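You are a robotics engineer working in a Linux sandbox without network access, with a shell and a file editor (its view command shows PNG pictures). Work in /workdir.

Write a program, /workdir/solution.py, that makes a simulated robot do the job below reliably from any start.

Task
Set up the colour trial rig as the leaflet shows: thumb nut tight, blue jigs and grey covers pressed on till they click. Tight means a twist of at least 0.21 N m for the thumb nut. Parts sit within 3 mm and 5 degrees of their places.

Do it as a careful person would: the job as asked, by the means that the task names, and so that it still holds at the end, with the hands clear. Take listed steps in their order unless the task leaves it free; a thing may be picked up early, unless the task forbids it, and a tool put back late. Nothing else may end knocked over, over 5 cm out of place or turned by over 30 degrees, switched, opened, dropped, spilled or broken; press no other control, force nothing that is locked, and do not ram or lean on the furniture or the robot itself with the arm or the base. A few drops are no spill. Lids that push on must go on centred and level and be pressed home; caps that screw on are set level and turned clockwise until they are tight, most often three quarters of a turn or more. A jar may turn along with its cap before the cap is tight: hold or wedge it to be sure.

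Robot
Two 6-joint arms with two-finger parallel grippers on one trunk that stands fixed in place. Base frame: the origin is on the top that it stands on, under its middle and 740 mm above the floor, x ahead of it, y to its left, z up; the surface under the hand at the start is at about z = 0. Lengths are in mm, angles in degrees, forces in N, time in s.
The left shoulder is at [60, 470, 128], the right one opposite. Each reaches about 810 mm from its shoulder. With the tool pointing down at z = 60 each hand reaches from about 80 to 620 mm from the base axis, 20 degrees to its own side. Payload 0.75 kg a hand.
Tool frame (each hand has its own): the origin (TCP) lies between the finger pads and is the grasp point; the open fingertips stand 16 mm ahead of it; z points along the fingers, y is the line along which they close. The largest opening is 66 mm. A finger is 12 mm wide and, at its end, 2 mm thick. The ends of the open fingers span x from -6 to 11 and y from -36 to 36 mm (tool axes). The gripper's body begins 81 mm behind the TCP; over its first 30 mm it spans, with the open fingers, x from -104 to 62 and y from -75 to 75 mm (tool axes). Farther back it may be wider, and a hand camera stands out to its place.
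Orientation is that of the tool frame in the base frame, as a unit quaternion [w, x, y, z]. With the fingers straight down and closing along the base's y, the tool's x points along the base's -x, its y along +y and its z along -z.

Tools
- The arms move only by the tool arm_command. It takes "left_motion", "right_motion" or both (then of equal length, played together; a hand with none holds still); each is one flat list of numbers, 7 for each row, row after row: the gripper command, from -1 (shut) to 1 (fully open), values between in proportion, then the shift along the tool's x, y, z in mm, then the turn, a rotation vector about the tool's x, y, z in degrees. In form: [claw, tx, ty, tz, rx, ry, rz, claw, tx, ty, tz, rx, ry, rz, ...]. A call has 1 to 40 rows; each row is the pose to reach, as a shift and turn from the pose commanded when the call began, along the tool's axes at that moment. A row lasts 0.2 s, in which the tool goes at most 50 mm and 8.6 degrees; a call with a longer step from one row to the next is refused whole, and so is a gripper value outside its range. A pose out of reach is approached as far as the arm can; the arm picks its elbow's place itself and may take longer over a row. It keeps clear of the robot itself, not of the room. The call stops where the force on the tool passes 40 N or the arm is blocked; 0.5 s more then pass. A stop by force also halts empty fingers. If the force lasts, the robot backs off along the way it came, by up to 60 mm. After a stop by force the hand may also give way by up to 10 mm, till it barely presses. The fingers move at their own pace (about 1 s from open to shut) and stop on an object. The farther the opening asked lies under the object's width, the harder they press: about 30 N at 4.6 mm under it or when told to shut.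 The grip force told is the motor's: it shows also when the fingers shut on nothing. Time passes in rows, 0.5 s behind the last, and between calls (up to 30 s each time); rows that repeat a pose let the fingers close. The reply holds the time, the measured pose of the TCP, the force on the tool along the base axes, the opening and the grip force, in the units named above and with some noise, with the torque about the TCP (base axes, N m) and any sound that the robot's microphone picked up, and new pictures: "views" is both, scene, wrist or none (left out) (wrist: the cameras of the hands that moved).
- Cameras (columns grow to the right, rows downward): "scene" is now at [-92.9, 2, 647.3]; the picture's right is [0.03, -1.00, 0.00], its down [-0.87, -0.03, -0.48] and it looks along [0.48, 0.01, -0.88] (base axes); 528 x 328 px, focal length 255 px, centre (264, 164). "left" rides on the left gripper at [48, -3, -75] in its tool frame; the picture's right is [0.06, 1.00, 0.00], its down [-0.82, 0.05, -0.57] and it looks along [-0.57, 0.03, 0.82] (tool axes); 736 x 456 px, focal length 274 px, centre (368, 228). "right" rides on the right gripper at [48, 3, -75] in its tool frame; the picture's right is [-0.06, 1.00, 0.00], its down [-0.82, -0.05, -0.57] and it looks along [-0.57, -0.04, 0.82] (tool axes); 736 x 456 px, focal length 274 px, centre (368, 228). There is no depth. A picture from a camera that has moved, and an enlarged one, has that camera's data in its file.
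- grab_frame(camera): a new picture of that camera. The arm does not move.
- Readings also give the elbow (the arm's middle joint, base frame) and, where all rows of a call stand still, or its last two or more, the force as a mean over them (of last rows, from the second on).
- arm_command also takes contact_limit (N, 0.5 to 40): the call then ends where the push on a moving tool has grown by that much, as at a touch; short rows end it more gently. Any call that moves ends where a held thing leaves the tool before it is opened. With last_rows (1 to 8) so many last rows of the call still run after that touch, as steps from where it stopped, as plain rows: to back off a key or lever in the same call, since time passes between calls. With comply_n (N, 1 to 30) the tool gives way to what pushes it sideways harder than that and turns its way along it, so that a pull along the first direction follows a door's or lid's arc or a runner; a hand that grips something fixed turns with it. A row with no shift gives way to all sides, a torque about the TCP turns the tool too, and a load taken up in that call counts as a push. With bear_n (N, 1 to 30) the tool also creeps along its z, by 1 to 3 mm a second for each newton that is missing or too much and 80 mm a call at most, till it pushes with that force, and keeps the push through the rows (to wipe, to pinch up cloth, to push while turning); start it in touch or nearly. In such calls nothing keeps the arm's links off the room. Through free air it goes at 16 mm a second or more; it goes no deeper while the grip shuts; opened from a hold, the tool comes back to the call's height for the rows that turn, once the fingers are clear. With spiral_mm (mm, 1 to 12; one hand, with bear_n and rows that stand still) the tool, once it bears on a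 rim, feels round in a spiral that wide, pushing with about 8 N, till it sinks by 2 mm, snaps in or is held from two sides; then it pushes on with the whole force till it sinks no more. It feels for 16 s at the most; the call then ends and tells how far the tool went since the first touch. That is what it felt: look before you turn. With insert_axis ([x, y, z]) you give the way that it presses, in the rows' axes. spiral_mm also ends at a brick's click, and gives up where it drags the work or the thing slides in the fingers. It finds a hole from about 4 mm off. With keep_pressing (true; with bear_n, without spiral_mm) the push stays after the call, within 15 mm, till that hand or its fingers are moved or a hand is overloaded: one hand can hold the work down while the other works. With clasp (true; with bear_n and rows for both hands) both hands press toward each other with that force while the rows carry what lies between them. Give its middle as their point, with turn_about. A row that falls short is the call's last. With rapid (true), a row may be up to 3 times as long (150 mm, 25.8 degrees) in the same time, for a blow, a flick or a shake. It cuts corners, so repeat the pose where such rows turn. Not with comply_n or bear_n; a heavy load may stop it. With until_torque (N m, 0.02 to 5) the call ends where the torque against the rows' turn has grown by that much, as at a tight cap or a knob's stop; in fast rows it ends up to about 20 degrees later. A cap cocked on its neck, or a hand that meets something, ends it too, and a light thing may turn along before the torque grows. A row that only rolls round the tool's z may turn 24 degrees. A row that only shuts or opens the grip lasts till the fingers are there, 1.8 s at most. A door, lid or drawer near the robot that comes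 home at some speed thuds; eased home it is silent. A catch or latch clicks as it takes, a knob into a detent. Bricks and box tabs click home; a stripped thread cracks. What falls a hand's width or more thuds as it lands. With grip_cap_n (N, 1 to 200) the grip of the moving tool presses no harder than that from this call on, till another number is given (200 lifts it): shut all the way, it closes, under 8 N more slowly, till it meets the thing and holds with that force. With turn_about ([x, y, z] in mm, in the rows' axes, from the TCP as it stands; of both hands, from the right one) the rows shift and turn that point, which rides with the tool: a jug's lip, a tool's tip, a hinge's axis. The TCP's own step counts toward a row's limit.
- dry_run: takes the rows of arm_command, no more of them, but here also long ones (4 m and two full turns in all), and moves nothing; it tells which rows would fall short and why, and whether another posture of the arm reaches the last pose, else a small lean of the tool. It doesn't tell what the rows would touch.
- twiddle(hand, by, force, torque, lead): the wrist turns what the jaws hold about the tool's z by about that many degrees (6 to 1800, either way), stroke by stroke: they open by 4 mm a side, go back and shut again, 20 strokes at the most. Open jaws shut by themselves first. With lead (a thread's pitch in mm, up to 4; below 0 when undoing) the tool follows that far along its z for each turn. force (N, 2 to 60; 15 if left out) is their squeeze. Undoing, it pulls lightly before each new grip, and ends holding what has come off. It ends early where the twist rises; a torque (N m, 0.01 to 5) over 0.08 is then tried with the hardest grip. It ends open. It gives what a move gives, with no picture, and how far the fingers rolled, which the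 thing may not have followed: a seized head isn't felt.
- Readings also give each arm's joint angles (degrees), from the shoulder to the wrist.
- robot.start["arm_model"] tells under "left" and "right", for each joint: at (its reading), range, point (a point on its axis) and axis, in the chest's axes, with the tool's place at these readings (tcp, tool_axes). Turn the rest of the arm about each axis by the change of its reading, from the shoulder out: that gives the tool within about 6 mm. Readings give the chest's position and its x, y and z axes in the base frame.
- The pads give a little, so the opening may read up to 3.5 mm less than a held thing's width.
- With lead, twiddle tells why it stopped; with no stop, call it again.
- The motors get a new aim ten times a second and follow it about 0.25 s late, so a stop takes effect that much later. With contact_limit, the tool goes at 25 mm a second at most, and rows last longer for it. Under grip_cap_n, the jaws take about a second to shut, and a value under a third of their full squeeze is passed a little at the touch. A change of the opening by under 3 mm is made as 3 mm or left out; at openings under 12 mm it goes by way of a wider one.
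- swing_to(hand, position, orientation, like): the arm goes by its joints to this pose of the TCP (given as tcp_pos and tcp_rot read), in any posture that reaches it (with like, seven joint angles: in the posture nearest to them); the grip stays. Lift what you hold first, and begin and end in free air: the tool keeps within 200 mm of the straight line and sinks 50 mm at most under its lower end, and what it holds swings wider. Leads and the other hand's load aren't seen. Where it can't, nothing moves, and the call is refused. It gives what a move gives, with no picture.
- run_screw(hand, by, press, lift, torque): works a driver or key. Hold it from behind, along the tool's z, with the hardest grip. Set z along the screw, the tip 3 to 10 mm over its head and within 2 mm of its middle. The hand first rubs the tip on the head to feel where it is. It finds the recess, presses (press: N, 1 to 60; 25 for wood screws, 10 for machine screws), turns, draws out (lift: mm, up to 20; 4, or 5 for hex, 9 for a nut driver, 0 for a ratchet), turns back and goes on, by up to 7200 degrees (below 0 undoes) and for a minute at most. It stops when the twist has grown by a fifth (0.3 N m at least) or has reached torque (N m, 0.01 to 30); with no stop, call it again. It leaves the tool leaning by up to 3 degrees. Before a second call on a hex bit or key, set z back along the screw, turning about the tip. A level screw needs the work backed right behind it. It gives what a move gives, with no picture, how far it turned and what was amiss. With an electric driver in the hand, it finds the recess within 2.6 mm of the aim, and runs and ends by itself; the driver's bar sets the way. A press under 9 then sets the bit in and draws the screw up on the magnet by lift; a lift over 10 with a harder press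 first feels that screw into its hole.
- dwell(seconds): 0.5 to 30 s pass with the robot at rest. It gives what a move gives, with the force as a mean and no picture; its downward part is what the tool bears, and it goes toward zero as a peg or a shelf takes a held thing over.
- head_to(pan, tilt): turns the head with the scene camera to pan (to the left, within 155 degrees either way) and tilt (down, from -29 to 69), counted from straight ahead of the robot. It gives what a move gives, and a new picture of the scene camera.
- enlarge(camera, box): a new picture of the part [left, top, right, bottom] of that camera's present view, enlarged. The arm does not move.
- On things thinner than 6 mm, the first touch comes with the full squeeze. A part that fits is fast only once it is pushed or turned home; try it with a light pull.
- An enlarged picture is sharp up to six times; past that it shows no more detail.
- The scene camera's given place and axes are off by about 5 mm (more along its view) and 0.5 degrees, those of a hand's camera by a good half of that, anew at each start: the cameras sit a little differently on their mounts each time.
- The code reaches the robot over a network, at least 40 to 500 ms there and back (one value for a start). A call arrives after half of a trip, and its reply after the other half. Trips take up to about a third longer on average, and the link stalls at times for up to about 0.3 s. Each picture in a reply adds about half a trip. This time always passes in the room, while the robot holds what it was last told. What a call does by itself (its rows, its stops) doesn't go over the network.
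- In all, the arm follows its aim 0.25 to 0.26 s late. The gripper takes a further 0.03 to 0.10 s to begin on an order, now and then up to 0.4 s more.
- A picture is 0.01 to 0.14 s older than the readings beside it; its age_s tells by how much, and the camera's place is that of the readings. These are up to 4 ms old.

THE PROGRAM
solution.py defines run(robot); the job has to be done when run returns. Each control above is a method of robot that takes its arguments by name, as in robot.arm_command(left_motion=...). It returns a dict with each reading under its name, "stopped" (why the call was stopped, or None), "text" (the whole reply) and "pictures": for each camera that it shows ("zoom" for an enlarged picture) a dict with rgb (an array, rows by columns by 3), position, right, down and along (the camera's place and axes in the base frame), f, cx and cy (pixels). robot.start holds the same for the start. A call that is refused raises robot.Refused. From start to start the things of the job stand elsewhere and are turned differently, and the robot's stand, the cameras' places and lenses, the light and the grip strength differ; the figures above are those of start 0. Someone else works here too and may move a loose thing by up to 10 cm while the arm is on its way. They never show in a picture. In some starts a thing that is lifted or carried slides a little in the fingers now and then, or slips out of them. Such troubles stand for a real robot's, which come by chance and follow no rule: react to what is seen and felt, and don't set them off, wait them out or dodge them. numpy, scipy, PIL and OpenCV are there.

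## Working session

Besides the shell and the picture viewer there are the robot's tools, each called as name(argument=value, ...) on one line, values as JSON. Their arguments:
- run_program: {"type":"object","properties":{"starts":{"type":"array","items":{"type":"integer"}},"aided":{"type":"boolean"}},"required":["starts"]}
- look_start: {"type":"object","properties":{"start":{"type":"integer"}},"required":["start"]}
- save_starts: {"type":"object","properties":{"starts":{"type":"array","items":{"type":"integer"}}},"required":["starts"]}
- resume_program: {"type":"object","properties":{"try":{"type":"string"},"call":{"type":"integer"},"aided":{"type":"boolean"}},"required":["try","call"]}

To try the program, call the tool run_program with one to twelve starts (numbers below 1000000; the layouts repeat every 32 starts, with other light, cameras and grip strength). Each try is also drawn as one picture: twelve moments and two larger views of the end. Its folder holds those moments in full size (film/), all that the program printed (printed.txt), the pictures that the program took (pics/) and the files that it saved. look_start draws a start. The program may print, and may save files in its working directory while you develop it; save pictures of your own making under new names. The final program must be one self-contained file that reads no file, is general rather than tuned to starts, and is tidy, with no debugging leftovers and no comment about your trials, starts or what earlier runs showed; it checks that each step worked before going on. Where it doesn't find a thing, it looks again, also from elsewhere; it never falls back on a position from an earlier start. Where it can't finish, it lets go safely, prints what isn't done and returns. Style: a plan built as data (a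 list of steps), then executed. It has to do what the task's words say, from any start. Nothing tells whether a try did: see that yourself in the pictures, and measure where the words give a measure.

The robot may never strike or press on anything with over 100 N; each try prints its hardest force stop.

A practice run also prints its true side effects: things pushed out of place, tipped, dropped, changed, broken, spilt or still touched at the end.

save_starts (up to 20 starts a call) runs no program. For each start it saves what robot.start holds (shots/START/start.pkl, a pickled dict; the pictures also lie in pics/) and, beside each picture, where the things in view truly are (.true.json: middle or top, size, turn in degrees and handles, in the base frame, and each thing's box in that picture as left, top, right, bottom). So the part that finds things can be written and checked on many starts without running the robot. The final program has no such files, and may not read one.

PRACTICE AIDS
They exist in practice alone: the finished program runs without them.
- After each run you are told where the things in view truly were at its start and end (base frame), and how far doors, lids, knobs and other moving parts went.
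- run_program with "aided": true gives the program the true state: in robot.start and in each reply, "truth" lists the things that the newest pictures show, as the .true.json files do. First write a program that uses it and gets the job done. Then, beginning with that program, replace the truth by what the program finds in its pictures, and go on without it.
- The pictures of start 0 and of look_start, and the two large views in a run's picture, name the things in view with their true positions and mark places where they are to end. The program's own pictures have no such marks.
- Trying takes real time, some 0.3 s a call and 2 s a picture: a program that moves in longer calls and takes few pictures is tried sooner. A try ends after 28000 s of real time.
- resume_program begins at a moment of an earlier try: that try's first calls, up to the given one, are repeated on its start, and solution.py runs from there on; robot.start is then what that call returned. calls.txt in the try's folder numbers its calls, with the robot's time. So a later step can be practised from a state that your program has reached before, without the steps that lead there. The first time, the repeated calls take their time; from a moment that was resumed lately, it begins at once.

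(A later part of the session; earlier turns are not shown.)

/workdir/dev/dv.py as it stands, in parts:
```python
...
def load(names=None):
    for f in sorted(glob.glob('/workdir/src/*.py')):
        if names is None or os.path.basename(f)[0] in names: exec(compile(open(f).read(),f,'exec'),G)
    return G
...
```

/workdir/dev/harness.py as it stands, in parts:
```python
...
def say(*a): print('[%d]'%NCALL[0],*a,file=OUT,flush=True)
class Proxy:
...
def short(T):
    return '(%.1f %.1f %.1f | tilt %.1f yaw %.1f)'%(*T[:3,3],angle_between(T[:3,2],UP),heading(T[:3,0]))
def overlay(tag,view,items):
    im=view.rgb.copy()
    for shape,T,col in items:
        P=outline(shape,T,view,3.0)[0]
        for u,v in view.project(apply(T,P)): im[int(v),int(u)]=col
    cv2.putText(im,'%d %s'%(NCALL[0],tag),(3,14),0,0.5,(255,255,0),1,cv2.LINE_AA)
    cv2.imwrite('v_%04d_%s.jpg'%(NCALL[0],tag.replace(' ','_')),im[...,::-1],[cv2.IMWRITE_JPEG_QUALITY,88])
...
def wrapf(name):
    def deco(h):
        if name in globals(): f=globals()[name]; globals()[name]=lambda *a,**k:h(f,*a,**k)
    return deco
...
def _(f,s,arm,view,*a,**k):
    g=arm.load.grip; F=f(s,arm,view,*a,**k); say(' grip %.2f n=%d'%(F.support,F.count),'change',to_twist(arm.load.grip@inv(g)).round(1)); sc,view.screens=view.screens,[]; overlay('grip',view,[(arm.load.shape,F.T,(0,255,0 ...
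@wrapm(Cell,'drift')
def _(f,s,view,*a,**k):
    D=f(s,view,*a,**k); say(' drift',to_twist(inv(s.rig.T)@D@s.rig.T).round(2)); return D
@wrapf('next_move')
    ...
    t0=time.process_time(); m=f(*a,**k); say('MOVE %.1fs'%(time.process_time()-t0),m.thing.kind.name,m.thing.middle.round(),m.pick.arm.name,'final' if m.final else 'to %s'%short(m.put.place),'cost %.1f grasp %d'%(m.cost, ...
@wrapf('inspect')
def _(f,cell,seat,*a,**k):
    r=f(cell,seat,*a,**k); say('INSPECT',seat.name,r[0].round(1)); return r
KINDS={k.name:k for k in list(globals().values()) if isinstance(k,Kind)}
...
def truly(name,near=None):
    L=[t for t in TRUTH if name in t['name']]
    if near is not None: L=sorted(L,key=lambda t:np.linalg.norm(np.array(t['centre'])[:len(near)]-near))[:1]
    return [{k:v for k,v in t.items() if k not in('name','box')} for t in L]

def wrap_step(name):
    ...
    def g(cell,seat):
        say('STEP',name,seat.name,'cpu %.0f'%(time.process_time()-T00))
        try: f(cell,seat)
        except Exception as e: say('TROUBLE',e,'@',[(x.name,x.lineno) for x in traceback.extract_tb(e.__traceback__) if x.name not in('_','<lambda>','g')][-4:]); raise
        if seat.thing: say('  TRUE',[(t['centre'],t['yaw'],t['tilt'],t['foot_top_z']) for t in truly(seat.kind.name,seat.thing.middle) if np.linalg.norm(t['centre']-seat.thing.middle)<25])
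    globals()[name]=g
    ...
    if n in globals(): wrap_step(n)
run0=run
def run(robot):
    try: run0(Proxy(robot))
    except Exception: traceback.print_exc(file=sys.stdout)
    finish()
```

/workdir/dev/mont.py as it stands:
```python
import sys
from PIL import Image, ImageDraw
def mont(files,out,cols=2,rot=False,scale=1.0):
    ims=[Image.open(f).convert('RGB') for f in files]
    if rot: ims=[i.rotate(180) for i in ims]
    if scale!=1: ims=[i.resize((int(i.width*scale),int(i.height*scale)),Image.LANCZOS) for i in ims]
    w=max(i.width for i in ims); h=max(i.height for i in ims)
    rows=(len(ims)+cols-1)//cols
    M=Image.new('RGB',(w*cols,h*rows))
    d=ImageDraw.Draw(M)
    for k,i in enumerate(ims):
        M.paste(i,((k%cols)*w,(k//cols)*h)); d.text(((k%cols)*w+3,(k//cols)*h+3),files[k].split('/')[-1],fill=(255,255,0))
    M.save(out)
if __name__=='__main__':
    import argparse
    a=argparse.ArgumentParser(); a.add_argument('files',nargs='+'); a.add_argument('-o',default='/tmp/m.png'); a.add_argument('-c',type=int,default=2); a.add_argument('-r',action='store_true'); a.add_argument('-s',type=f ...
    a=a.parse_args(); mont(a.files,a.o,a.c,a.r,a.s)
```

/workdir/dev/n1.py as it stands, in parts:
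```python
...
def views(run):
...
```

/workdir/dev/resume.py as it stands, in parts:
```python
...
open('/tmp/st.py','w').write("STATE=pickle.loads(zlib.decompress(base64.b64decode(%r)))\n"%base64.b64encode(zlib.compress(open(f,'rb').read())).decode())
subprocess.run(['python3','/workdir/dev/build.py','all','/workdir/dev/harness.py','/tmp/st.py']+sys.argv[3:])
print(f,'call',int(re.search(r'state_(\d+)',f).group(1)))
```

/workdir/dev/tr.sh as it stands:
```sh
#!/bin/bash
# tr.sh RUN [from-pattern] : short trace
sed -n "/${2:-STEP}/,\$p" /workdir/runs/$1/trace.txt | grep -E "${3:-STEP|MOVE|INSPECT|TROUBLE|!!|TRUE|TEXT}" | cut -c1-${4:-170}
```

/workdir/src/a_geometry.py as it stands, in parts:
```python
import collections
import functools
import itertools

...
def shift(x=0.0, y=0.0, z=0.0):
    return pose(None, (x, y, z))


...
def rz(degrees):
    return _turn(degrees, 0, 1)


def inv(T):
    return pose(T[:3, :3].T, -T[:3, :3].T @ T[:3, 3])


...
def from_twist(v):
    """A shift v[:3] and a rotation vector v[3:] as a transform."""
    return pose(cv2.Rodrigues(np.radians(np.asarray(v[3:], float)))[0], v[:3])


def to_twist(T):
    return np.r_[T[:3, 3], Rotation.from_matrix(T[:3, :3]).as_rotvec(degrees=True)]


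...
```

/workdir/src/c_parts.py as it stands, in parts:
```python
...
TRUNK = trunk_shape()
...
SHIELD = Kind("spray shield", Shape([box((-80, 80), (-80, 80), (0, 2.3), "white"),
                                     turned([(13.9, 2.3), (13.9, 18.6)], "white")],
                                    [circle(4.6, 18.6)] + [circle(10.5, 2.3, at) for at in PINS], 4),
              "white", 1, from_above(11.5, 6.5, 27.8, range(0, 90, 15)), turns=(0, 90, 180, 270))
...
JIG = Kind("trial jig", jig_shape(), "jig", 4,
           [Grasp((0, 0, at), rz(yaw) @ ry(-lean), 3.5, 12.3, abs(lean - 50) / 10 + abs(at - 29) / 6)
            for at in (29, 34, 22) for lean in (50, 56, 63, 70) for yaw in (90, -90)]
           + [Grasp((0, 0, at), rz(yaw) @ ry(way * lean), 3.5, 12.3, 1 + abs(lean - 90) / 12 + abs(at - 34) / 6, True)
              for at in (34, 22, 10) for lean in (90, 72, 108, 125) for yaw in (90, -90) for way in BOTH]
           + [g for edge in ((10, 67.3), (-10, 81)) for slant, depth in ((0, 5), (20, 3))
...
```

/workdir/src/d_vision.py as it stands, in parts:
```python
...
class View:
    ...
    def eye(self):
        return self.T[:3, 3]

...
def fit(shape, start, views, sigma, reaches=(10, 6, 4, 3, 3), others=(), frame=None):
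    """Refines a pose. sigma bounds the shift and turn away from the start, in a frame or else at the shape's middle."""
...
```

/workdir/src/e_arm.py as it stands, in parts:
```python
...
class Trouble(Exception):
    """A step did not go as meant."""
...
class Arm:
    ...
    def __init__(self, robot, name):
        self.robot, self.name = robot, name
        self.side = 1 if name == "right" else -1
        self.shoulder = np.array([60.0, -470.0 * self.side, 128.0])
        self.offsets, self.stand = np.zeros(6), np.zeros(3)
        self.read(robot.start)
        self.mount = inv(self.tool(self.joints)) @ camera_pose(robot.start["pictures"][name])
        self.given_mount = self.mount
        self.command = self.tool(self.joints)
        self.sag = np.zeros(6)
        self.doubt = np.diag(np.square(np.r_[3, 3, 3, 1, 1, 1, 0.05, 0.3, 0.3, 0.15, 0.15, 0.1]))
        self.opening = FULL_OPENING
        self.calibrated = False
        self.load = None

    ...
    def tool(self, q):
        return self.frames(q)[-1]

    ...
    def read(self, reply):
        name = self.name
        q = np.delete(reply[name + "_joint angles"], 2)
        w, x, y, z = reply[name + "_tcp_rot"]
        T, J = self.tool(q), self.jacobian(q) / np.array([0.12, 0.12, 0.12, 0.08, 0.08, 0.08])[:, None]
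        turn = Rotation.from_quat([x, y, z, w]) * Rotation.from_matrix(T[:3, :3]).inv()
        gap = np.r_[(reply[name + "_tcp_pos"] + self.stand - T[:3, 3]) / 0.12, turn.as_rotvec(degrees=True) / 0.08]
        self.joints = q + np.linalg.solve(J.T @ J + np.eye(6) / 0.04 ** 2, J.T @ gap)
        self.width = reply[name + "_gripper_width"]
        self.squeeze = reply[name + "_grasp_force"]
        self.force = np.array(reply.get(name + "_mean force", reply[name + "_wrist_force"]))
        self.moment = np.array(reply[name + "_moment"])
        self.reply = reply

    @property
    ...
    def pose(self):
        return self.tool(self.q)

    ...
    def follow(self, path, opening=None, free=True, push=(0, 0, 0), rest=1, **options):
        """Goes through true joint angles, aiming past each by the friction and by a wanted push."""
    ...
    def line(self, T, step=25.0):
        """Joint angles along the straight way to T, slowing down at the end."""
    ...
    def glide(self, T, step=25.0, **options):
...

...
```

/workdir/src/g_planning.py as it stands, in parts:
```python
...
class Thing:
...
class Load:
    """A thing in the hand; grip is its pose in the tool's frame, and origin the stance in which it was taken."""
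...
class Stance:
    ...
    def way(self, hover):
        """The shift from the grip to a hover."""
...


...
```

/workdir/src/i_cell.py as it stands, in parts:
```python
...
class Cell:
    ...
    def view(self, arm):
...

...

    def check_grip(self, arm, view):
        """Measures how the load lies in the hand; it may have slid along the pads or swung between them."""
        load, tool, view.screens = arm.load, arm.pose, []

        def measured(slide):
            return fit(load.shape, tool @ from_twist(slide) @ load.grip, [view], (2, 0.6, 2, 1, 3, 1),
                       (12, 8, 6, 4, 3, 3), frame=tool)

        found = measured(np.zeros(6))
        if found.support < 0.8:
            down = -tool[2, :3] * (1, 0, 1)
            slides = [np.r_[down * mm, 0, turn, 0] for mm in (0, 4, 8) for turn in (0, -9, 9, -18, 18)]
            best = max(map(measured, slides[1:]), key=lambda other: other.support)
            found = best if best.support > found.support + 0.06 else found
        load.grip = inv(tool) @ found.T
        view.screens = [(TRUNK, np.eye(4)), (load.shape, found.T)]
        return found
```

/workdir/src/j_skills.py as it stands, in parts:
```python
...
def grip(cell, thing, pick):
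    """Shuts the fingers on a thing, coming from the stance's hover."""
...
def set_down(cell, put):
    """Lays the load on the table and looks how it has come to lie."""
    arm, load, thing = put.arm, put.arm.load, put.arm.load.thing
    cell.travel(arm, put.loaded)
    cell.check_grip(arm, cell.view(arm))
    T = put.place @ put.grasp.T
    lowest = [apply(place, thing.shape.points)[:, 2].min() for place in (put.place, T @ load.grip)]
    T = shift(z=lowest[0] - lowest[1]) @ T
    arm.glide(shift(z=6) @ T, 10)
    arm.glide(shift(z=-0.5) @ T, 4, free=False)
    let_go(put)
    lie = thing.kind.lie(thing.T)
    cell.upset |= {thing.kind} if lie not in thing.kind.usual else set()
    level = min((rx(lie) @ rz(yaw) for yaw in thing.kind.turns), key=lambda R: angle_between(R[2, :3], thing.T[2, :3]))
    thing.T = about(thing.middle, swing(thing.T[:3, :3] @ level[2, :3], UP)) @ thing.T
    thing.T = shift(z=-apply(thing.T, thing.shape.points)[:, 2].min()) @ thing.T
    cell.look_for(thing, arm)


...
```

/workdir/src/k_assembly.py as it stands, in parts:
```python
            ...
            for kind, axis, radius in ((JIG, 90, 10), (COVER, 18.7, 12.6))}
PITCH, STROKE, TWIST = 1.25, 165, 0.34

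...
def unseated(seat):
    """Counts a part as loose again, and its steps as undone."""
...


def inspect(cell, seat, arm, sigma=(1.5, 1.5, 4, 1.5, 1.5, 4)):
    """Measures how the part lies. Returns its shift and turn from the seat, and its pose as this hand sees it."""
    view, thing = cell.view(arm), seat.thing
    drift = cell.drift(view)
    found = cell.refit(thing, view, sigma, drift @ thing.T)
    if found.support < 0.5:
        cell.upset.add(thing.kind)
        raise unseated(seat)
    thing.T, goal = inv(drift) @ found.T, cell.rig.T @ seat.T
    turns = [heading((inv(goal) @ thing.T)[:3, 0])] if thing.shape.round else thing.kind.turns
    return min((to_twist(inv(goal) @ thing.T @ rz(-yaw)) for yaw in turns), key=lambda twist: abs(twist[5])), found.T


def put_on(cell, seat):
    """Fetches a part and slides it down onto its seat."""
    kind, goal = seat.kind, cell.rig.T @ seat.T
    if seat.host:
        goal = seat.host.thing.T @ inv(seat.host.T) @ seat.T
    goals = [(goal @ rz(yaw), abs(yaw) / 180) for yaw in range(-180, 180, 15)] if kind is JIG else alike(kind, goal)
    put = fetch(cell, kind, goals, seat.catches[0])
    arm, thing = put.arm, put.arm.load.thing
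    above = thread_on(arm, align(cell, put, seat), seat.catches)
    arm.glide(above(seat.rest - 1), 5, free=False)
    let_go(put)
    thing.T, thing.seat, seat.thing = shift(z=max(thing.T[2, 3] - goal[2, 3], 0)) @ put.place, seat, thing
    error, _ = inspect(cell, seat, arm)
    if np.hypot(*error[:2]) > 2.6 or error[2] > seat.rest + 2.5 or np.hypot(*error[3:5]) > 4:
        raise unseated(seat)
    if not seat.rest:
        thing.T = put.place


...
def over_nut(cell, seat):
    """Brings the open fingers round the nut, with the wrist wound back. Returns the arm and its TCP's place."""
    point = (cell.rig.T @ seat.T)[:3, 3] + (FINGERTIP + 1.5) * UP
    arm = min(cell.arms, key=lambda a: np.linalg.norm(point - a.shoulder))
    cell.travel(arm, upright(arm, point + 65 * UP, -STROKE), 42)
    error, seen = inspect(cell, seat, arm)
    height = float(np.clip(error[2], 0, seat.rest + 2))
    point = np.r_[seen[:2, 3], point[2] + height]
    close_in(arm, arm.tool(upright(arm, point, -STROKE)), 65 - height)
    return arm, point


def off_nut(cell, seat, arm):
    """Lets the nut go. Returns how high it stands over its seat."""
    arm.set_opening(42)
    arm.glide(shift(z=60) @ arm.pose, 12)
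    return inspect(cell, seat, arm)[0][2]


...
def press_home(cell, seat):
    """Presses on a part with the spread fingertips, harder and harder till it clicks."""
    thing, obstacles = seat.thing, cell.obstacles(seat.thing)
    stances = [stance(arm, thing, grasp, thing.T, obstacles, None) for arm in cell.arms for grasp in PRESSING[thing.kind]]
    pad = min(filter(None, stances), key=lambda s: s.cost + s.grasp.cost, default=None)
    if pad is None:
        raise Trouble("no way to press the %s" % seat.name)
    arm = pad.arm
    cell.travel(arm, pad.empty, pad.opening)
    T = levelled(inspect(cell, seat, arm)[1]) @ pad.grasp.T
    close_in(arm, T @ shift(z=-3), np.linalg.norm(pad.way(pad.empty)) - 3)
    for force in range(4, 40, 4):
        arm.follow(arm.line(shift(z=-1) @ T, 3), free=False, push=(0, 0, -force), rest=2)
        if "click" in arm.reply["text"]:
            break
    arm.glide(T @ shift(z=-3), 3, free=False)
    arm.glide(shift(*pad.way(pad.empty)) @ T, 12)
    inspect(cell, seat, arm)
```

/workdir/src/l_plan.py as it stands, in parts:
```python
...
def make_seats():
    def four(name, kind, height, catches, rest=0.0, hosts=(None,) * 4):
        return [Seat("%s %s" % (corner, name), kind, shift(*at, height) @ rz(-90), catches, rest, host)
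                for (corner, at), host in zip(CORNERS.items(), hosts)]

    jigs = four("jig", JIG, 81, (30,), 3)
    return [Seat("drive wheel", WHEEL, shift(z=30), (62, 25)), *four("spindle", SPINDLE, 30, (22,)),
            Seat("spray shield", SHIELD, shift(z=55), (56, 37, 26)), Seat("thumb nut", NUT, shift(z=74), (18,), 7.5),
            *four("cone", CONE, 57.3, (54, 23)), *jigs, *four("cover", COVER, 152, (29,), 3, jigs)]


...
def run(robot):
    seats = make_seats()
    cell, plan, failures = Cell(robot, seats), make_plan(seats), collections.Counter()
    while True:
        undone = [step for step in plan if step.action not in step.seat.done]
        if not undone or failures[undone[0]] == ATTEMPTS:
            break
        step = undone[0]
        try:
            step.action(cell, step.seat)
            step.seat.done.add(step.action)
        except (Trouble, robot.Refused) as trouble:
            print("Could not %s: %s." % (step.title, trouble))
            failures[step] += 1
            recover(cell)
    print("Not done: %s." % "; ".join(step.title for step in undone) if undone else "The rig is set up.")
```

```bash
cd /workdir; dev/tr.sh 027_start0 "STEP put_on far left jig" | head -90
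```

```text
[447] STEP put_on far left jig cpu 76
[447] MOVE 0.7s trial jig [489. 389.   8.] left final cost 4.2 grasp 1 open 26.3 26.3 [ 28.  33.  82. -33.  85. -54.] [  34.   37.   60.   49.   94. -103.]
[468] INSPECT far left jig [ 0.1 -0.4 -0.1  0.5  0.4 46.2]
[468]   TRUE [([381.0, 62.0, 131.0], -44.0, 0, [81.0, 181.0])]
[468] STEP turn_round far left jig cpu 79
[470] INSPECT far left jig [ 0.9  0.1 -0.6  0.1 -0.3 45.5]
[478] INSPECT far left jig [ 1.2 -0.3 -2.   0.5 -0.2  0.1]
[478]   TRUE [([380.0, 62.0, 131.0], -90.0, 0, [81.0, 181.0])]
[478] STEP press_home far left jig cpu 79
[480] INSPECT far left jig [ 0.5 -0.7  1.3  0.6  0.2  0.3]
[488]    !! arm_command None {'heard': 'snap'} 
[492]    !! arm_command stopped in row 3 (left hand): the force on the tool passed its limit at 47 N (the readings are from after the stop); the commanded pose is now the
[492] TROUBLE the left arm stopped: stopped in row 3 (left hand): the force on the tool passed its limit at 47 N (the readings are from after the stop); the commanded pos
[508] STEP press_home far left jig cpu 84
[510] INSPECT far left jig [ 0.3 -1.5  0.2 -0.2  0.3  0.4]
[523]    !! arm_command stopped in row 3 (left hand): the force on the tool passed its limit at 45 N (the readings are from after the stop); the commanded pose is now the
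[523] TROUBLE the left arm stopped: stopped in row 3 (left hand): the force on the tool passed its limit at 45 N (the readings are from after the stop); the commanded pos
[539] STEP press_home far left jig cpu 89
[541] INSPECT far left jig [ 0.3 -2.2  0.2 -0.5  0.3  0.4]
[555]    !! arm_command stopped in row 5 (left hand): the force on the tool passed its limit at 43 N (the readings are from after the stop); the commanded pose is now the
[555] TROUBLE the left arm stopped: stopped in row 5 (left hand): the force on the tool passed its limit at 43 N (the readings are from after the stop); the commanded pos
[571] STEP press_home far left jig cpu 94
[573] INSPECT far left jig [ 0.1 -1.6  0.3 -0.3  0.2  1.4]
[586]    !! arm_command stopped in row 3 (left hand): the force on the tool passed its limit at 51 N (the readings are from after the stop); the commanded pose is now the
[586] TROUBLE the left arm stopped: stopped in row 3 (left hand): the force on the tool passed its limit at 51 N (the readings are from after the stop); the commanded pos
[602] STEP press_home far left jig cpu 99
[604] INSPECT far left jig [ 0.2 -1.6  0.1 -0.3  0.2  1.7]
[616]    !! arm_command stopped in row 3 (left hand): the force on the tool passed its limit at 44 N (the readings are from after the stop); the commanded pose is now the
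[616] TROUBLE the left arm stopped: stopped in row 3 (left hand): the force on the tool passed its limit at 44 N (the readings are from after the stop); the commanded pos
[632] STEP press_home far left jig cpu 104
[634] INSPECT far left jig [ 0.3 -2.   0.1 -0.4 -0.   1.8]
[648]    !! arm_command stopped in row 3 (left hand): the force on the tool passed its limit at 42 N (the readings are from after the stop); the commanded pose is now the
[648] TROUBLE the left arm stopped: stopped in row 3 (left hand): the force on the tool passed its limit at 42 N (the readings are from after the stop); the commanded pos
```

```bash
cd /workdir && f=runs/027_start0/trace.txt; sed -n '/^\[478\] STEP/,/^\[492\]/p' $f | cut -c1-130; dev/tr.sh 027_start0 "STEP make_room" | sed -n '1,4p'; sed -n '/STEP put_on spray/,/STEP put_on thumb/p' $f | cut -c1-150 | head -48
```

```text
[478] STEP press_home far left jig cpu 79
[479]   l n=15 to [366.9  60.6 253.7] err [-0.6  0.4  0.9] 0.3deg F [ 2. -2. -2.] Mz -0.03 w 38.0 
[480]  drift [ 0.62 -0.47  0.47 -0.2  -0.1  -0.18]
[480]  refit trial jig 0.83 n=126 (380.5 60.3 82.0 | tilt 0.4 yaw -90.3) moved [0.  0.2 3.7]
[480] INSPECT far left jig [ 0.5 -0.7  1.3  0.6  0.2  0.3]
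[481]   l n=3 to [369.8  60.3 245.6] err [ 0.2 -0.5 -1.6] 0.3deg F [ 1. -3.  4.] Mz 0.01 w 38.0 
[482]   l n=5 to [375.2  60.3 215. ] err [0.8 0.4 1.7] 0.3deg F [  7. -12.   5.] Mz -0.02 w 38.0 
[483]   l n=6 to [377.6  60.3 201.3] err [ 0.1  0.2 -0.4] 0.4deg F [  8. -11.   4.] Mz 0.00 w 38.0 
[484]   l n=4 to [378.1  60.3 197.3] err [-2.4 -0.4 -1.1] 0.7deg F [ 4. -6.  7.] Mz -0.02 w 38.2 (0, 0, -4)
[485]   l n=3 to [378.1  60.3 197.3] err [-2.4 -0.4 -1.2] 0.8deg F [-4.  6.  4.] Mz 0.03 w 38.2 (0, 0, -8)
[486]   l n=3 to [378.1  60.3 197.3] err [-2.4 -0.2 -1.1] 1.2deg F [ 1. -0. 13.] Mz -0.01 w 38.5 (0, 0, -12)
[487]   l n=3 to [378.1  60.3 197.3] err [-2.7  0.3 -1.7] 1.6deg F [-3.  7. 17.] Mz 0.07 w 38.8 (0, 0, -16)
[488]    !! arm_command None {'heard': 'snap'} 
[488]   l n=4 to [378.1  60.3 197.3] err [-2.6  0.8 -2.3] 2.3deg F [-2.  4. 21.] Mz -0.03 w 38.5 (0, 0, -20)
[489]   l n=4 to [378.1  60.3 197.3] err [-2.9  1.3 -2.3] 2.8deg F [-3.  7. 24.] Mz -0.01 w 38.2 (0, 0, -24)
[490]   l n=4 to [378.1  60.3 197.3] err [-3.1  1.8 -2.3] 3.2deg F [-2.  7. 29.] Mz -0.04 w 38.2 (0, 0, -28)
[491]   l n=4 to [378.1  60.3 197.3] err [-3.8  2.2 -2.1] 3.7deg F [-4. 11. 31.] Mz -0.06 w 38.2 (0, 0, -32)
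[492]    !! arm_command stopped in row 3 (left hand): the force on the tool passed its limit at 47 N (the readings are from after 
[53] STEP make_room base cpu 31
[68] STEP put_on drive wheel cpu 36
[68] MOVE 1.4s drive wheel [229. 204.  12.] left final cost 0.8 grasp 0 open 38 38 [ 57.  -2. 119.   0.  62.  -3.] [58. 38. 47.  0. 95. -2.]
[92] INSPECT drive wheel [-0.1  0.   0.4  0.8 -0.4 -0. ]
[173] STEP put_on spray shield cpu 48
[173] MOVE 1.3s spray shield [437. 221.   9.] left final cost 1.3 grasp 24 open 41.8 41.8 [ 33.  23.  86.   0.  71. -15.] [58. 38. 47.  0. 95. 12.]
[174]   l n=17 to [438.8 219.5  81. ] err [ 0.9 -0.   1.5] 0.2deg F [ 1. -1.  3.] Mz 0.01 w 41.5 
[175]  stock 1.4s shield 0.91 [436 221   9] t0 d0.7; jig 0.64 [489 389   8] t88 d0.8
[176]   l n=3 to [438.  219.1  68.8] err [ 0.1 -0.2  0.1] 0.2deg F [2. 0. 2.] Mz -0.01 w 41.5 
[177]   l n=5 to [437.9 219.   34.8] err [ 0.   0.8 -0.3] 0.4deg F [ 1. -1.  3.] Mz -0.02 w 41.5 
[178]   l n=5 to [437.9 219.   20.8] err [-0.7  0.1 -0.7] 0.3deg F [-1. -1.  2.] Mz -0.01 w 41.5 
[179]   open 0.0 -> 26.8  30N moved [ 0.2 -0.2 -0.1]
[180]  grip 0.96 n=414 change [-0.4 -0.1 -0.6  0.1 -0.2  0.2]
[181]   l n=4 to [437.4 218.9  35. ] err [-0.5  0.1 -0.7] 0.2deg F [-1.  0. -4.] Mz -0.01 w 26.8 
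[182]   l n=15 to [339.4  17.4 150.8] err [ 0.8  0.1 -1.2] 0.3deg F [-6. 11. -5.] Mz -0.03 w 26.0 
[183]  grip 0.40 n=457 change [ 0.5 -0.8  8.6  2.2  9.6  2. ]
[183]  drift [0. 0. 0. 0. 0. 0.]
[184]   l n=4 to [338.8  18.7 146.7] err [0.4 0.1 1. ] 0.5deg F [  6. -10.   1.] Mz 0.01 w 26.0 
[185]  grip 0.39 n=469 change [ 1.6 -0.5  0.1  0.4 -0.1 -0.2]
[185]  drift [0. 0. 0. 0. 0. 0.]
[186]   l n=1 to [340.2  18.  147.1] err [-0.1 -0.2 -2.4] 0.3deg F [ 2. -2.  3.] Mz 0.03 w 26.0 
[187]   l n=7 to [340.2  18.  132.1] err [ 0.2 -1.3  4.8] 0.6deg F [ 1. -2.  5.] Mz 0.05 w 26.0 
[188]   l n=3 to [340.2  18.  143.1] err [0.1 0.1 2. ] 0.3deg F [ 0.  1. -4.] Mz 0.00 w 26.0 
[189]   l n=7 to [340.2  18.  132.1] err [ 0.4 -1.2  1.1] 0.2deg F [ 1. -2.  5.] Mz 0.04 w 26.0 
[190]   l n=4 to [340.2  18.  124.1] err [ 1.  -1.5  4.7] 0.5deg F [  6. -10.   6.] Mz -0.03 w 26.0 
[191]   l n=8 to [340.2  18.  113.1] err [ 1.4 -2.4 13.9] 1.6deg F [ 1. -3. 17.] Mz 0.13 w 26.2 
[192]   l n=3 to [340.2  18.  124.1] err [ 0.8 -1.7  3. ] 0.6deg F [-5.  7.  1.] Mz -0.08 w 26.2 
[193]   l n=7 to [340.2  18.  113.1] err [ 0.9 -2.6 13.8] 1.4deg F [-1.  1. 14.] Mz 0.05 w 26.2 
[194]   l n=3 to [341.5  18.  124.1] err [-0.6 -2.5  2.7] 0.4deg F [-5.  6. -1.] Mz -0.03 w 26.2 
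[195]   l n=7 to [341.5  18.  113.1] err [ 0.5 -3.3 13.8] 1.4deg F [ 1. -3. 20.] Mz 0.25 w 26.2 
[196]   l n=4 to [338.9  18.  124.1] err [ 0.6 -1.   2.6] 1.3deg F [0. 0. 5.] Mz -0.14 w 26.2 
[197]   l n=7 to [338.9  18.  113.1] err [ 2.  -2.6 13.2] 1.3deg F [ 1. -4. 18.] Mz 0.04 w 26.2 
[198]   l n=3 to [340.9  19.2 124.1] err [-0.7 -1.9  2.4] 0.9deg F [-3.  5.  2.] Mz -0.02 w 26.2 
[199]   l n=7 to [340.9  19.2 113.1] err [ 0.  -3.9 13.5] 1.4deg F [ 1. -5. 18.] Mz 0.11 w 26.2 
[200]   l n=3 to [339.6  16.9 124.1] err [ 1.1 -1.3  2.7] 0.4deg F [-4.  7.  0.] Mz -0.06 w 26.2 
[201]   l n=7 to [339.6  16.9 113.1] err [ 1.8 -2.3 13.3] 1.4deg F [ 2. -4. 18.] Mz 0.21 w 26.2 
[202]   l n=4 to [339.6  19.2 124.1] err [-0.2 -0.3  1.8] 0.1deg F [ 4. -7. -1.] Mz 0.00 w 26.2 
[203]   l n=7 to [339.6  19.2 113.1] err [ 0.3 -1.   0.9] 0.3deg F [ 1. -2.  2.] Mz 0.04 w 26.2 
[204]   l n=3 to [340.2  18.  113.1] err [-0.5 -0.2  0.8] 0.3deg F [ 3. -4. -1.] Mz 0.00 w 26.2 
[205]   l n=6 to [340.2  18.  102.1] err [-1.7 -1.3  5.7] 0.1deg F [-1. -0. 14.] Mz 0.04 w 26.2 
[206]   l n=4 to [340.2  18.  113.1] err [-0.7 -0.3  0.2] 0.0deg F [-0.  0. -5.] Mz 0.03 w 26.2 
[207]   l n=6 to [340.2  18.  102.1] err [-1.8 -1.   5.4] 0.0deg F [-0.  1. 13.] Mz -0.01 w 26.2 
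[208]   l n=4 to [341.5  18.  113.1] err [-1.4 -0.1  0.2] 0.2deg F [ 2. -3. -3.] Mz 0.00 w 26.2 
[209]   l n=6 to [341.5  18.  102.1] err [-2.4 -1.8  6.4] 0.2deg F [-2.  1. 14.] Mz 0.06 w 26.2 
[210]   l n=3 to [338.9  18.  113.1] err [-0.7  0.5 -1.1] 0.5deg F [ 5. -8. -0.] Mz 0.04 w 26.2 
[211]   l n=6 to [338.9  18.  102.1] err [-0.6 -0.5  2.7] 0.5deg F [0. 0. 6.] Mz 0.00 w 26.2 
[212]   l n=7 to [340.2  18.   83.1] err [-2.  -0.1 16.6] 1.0deg F [-6.  9. 22.] Mz -0.05 w 26.2 
[213]   open 41.8 -> 40.5  0N moved [6.3 1.9 0.5]
[214]   l n=7 to [344.8  19.9 160.2] err [ 0.3 -0.1  1.2] 0.4deg F [-0. -1. -4.] Mz 0.00 w 41.2 
[215]  drift [-0.35 -0.2  -0.42 -0.04  0.02  0.08]
[215]  refit spray shield 0.97 n=309 (338.1 18.3 79.5 | tilt 0.1 yaw -96.9) moved [ 0.4 -0.7  9.5]
[215] INSPECT spray shield [ 0.6 -0.6 25.5 -0.  -0.3 -6.5]
```

```bash
cd /workdir && grep -h " grip " runs/021_start1/trace.txt | tail -3; sed -n '/^\[215\] INSPECT/,/STEP put_on thumb/p' runs/027_start0/trace.txt | grep -E "MOVE|grip|INSP|stock" | cut -c1-150; python3 dev/mont.py runs/027_start0/v_0180_grip.jpg runs/027_start0/v_0183_grip.jpg -o /tmp/m1.png -c 2 -s 0.85
```

```text
[173]  grip 0.94 n=337 change [ 0.3 -0.1 -1.  -0.   0.3  0. ]
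[176]  grip 0.89 n=336 change [ 0.   0.   0.   0.   0.  -0.1]
[178]  grip 0.90 n=338 change [-0.  -0.   0.   0.   0.1 -0. ]
[215] INSPECT spray shield [ 0.6 -0.6 25.5 -0.  -0.3 -6.5]
[231]  stock 6.0s cone 0.97 [ 347 -211   10] t0 d0.0; cone 0.94 [183  88  10] t0 d0.0; shield 0.94 [338  18  89] t0 d0.0; jig 0.93 [ 108 -179    9] t8
[231] MOVE 1.1s spray shield [338.  18.  89.] left final cost 0.9 grasp 18 open 41.8 41.8 [ 57.  26.  66.   2.  78. -10.] [58. 28. 64.  1. 77. -3.]
[233]  stock 0.9s shield 0.90 [338  18  89] t0 d0.5; nut 0.00 [212  21   8] t0 d0.0; cover 0.00 [ 258 -108   13] t90 d0.0; cone 0.00 [467 -67  10] t0 
[239]  grip 0.89 n=445 change [-0.5 -0.1  1.2 -0.1  0.3 -0.3]
[242]  grip 0.85 n=440 change [ 0.  -0.1  0.  -0.  -0.1 -0. ]
[244]  grip 0.86 n=441 change [ 0.  0.  0.  0.  0. -0.]
[258] INSPECT spray shield [-0.  -0.   0.  -0.  -0.1  0. ]
```

View /tmp/m1.png

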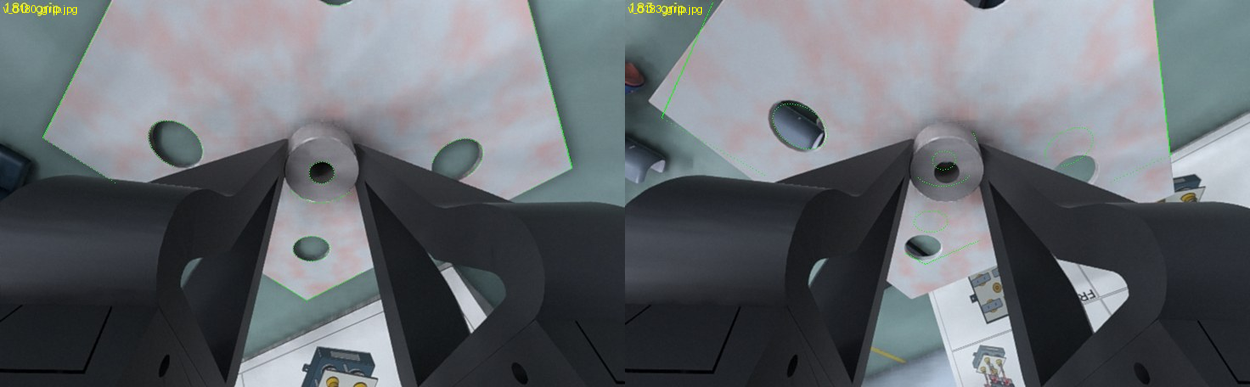

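```bash
cd /workdir && python3 - <<'E'
s=open('/workdir/src/e_arm.py').read()
s=s.replace('''        self.offsets, self.stand = np.zeros(6), np.zeros(3)
''','''        self.offsets, self.stand, self.clicks = np.zeros(6), np.zeros(3), 0
''')
s=s.replace('''        self.reply = reply
''','''        self.clicks += any(sound in str(reply.get("heard")) for sound in ("snap", "click"))
        self.reply = reply
''')
open('/workdir/src/e_arm.py','w').write(s)
s=open('/workdir/src/i_cell.py').read()
a=s.index('    def check_grip')
s=s[:a]+'''    def check_grip(self, arm, view):
        """Measures how the load lies in the hand; it may have slid along the pads, or swung or rolled between them."""
        load, tool, view.screens = arm.load, arm.pose, []

        def measured(T):
            return fit(load.shape, T, [view], (2, 0.6, 2, 1, 3, 1), (12, 8, 6, 4, 3, 3), frame=tool)

        down = -tool[2, :3] * (1, 0, 1)
        slides = [tool @ from_twist(np.r_[down * mm, 0, turn, 0]) @ inv(tool)
                  for mm in (0, 4, 8) for turn in (0, -9, 9, -18, 18)]
        rolls = (0, -7, 7, -14, 14, -21, 21) if load.thing.kind in (SHIELD, JIG) else (0,)
        found = measured(tool @ load.grip)
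        for changes in (zip(slides[:1] * 6, rolls[1:]), zip(slides[1:], [0] * 14), itertools.product(slides[1:], rolls[1:])):
            if found.support < 0.8:
                best = max((measured(slide @ tool @ load.grip @ rz(roll)) for slide, roll in changes),
                           key=lambda other: other.support, default=found)
                found = best if best.support > found.support + 0.06 else found
        if found.support < 0.55:
            raise Trouble("the %s lies badly in the hand" % load.thing.kind.name)
        load.grip = inv(tool) @ found.T
        view.screens = [(TRUNK, np.eye(4)), (load.shape, found.T)]
        return found
'''
open('/workdir/src/i_cell.py','w').write(s)
s=open('/workdir/src/j_skills.py').read()
s=s.replace('''    cell.check_grip(arm, cell.view(arm))
    T = put.place @ put.grasp.T
''','''    with contextlib.suppress(Trouble):
        cell.check_grip(arm, cell.view(arm))
    T = put.place @ put.grasp.T
''')
open('/workdir/src/j_skills.py','w').write(s)
s=open('/workdir/src/a_geometry.py').read()
s=s.replace("import collections\n","import collections\nimport contextlib\n")
open('/workdir/src/a_geometry.py','w').write(s)
s=open('/workdir/src/k_assembly.py').read()
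s=s.replace("def inspect(cell, seat, arm, sigma=(1.5, 1.5, 4, 1.5, 1.5, 4)):","def inspect(cell, seat, arm, sigma=(1, 1, 0.4, 0.3, 0.3, 4)):")
s=s.replace("PITCH, STROKE, TWIST =","UNSURE = (1.5, 1.5, 4, 1.5, 1.5, 4)\nPITCH, STROKE, TWIST =")
s=s.replace('''    arm, thing = put.arm, put.arm.load.thing
    above =''','''    arm, thing, clicks = put.arm, put.arm.load.thing, put.arm.clicks
    above =''')
s=s.replace('''    error, _ = inspect(cell, seat, arm)
    if np.hypot(*error[:2]) > 2.6 or error[2] > seat.rest + 2.5 or np.hypot(*error[3:5]) > 4:
        raise unseated(seat)
    if not seat.rest:
        thing.T = put.place
''','''    error, _ = inspect(cell, seat, arm, UNSURE)
    if np.hypot(*error[:2]) > 2.6 or error[2] > seat.rest + 3 or np.hypot(*error[3:5]) > 5:
        raise unseated(seat)
    thing.T = shift(z=seat.rest) @ cell.rig.T @ seat.T @ rz(error[5])
    if arm.clicks > clicks:
        seat.done.add(press_home)
''')
s=s.replace('''    error, seen = inspect(cell, seat, arm)
    height =''','''    error, seen = inspect(cell, seat, arm, UNSURE)
    height =''').replace("return inspect(cell, seat, arm)[0][2]","return inspect(cell, seat, arm, UNSURE)[0][2]")
a=s.index("    for force in range(4, 40, 4):")
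s=s[:a]+'''    clicks = arm.clicks
    with contextlib.suppress(Stopped):
        for force in range(5, 42, 3):
            arm.follow(arm.line(shift(z=-1) @ T, 3), free=False, push=(0, 0, -force), rest=2)
            if arm.clicks > clicks:
                break
    if arm.clicks > clicks:
        seat.done.add(press_home)
        thing.T[2, 3] = (cell.rig.T @ seat.T)[2, 3]
    arm.glide(T @ shift(z=-3), 3, free=False)
    arm.glide(shift(*pad.way(pad.empty)) @ T, 12)
    inspect(cell, seat, arm)
    if arm.clicks == clicks:
        thing.failures[arm, pad.grasp] += 1
        raise Trouble("the %s has not clicked" % seat.name)
'''
s=s.replace("key=lambda s: s.cost + s.grasp.cost, default=None)","key=lambda s: s.cost + s.grasp.cost + 2 * thing.failures[s.arm, s.grasp], default=None)")
open('/workdir/src/k_assembly.py','w').write(s)
s=open('/workdir/src/l_plan.py').read()
s=s.replace('JIG, 81, (30,), 3)','JIG, 80.3, (30.7,), 0.7)').replace('COVER, 152, (29,), 3, jigs','COVER, 151.6, (29,), 3, jigs')
s=s.replace('''    print("Not done: %s." % "; ".join(step.title for step in undone) if undone else "The rig is set up.")''','''    print("Not done: %s." % "; ".join(step.title for step in undone) if undone else "The rig is set up.")''')
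open('/workdir/src/l_plan.py','w').write(s)
s=open('/workdir/dev/harness.py').read()
s=s.replace('''run0=run
def run(robot):
    try: run0(Proxy(robot))
    except Exception: traceback.print_exc(file=sys.stdout)
''','''run0=run; print0=print; NP=[0]
def print(*a,**k):
    if 'file' in k: return print0(*a,**k)
    say('PRINT',*a); NP[0]+=1; t=' '.join(map(str,a))
    if NP[0]<5 or t.startswith(('Not done','The rig')): print0(t[:90])
def run(robot):
    try: run0(Proxy(robot))
    except Exception: say('CRASH',traceback.format_exc()); print0(traceback.format_exc()[-300:])
''')
s=s.replace("    g=arm.load.grip; F=f(s,arm,view,*a,**k); say(","    g=arm.load.grip\n    try: F=f(s,arm,view,*a,**k)\n    except Trouble: overlay('gripfail',view,[(arm.load.shape,arm.pose@g,(255,0,0))]); raise\n    say(")
s=s.replace("@wrapf('inspect')","""@wrapf('carry_out')
def _(f,cell,m):
    if not m.final: say('CARRY',m.thing.kind.name,m.pick.arm.name,'grasp',m.thing.kind.grasps.index(m.pick.grasp),short(m.pick.place),'to',short(m.put.place))
    return f(cell,m)
@wrapf('inspect')""")
s=s.replace("r=f(cell,seat,*a,**k); say('INSPECT',seat.name,r[0].round(1)); return r","r=f(cell,seat,*a,**k); say('INSPECT',seat.name,r[0].round(1),[(t['centre'],t['yaw'],t['tilt']) for t in truly(seat.kind.name,seat.thing.middle) if np.linalg.norm(t['centre']-seat.thing.middle)<25]); return r")
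s=s.replace("        if seat.thing: say('  TRUE'","        if 0: say('  TRUE'")
open('/workdir/dev/harness.py','w').write(s)
E
python3 dev/build.py all dev/harness.py
python3 - <<'E'
import sys; sys.path.insert(0,'/workdir/dev')
from n1 import *
np.set_printoptions(precision=2,suppress=True)
V=[v for v in views('027_start0') if v.d['call']==183][0]
class A: pose=V.d['tool']; load=Load(Thing(SHIELD,np.eye(4)),V.d['load'][1])
g=A.load.grip; t=time.time(); F=Cell.check_grip(None,A,V); print(F.support,to_twist(A.load.grip@inv(g)),time.time()-t)
E
```

```text
2261 lines
0.9114584922790527 [ 0.09 -0.3   0.15 -0.11 -0.19  7.22] 0.2155449390411377
```

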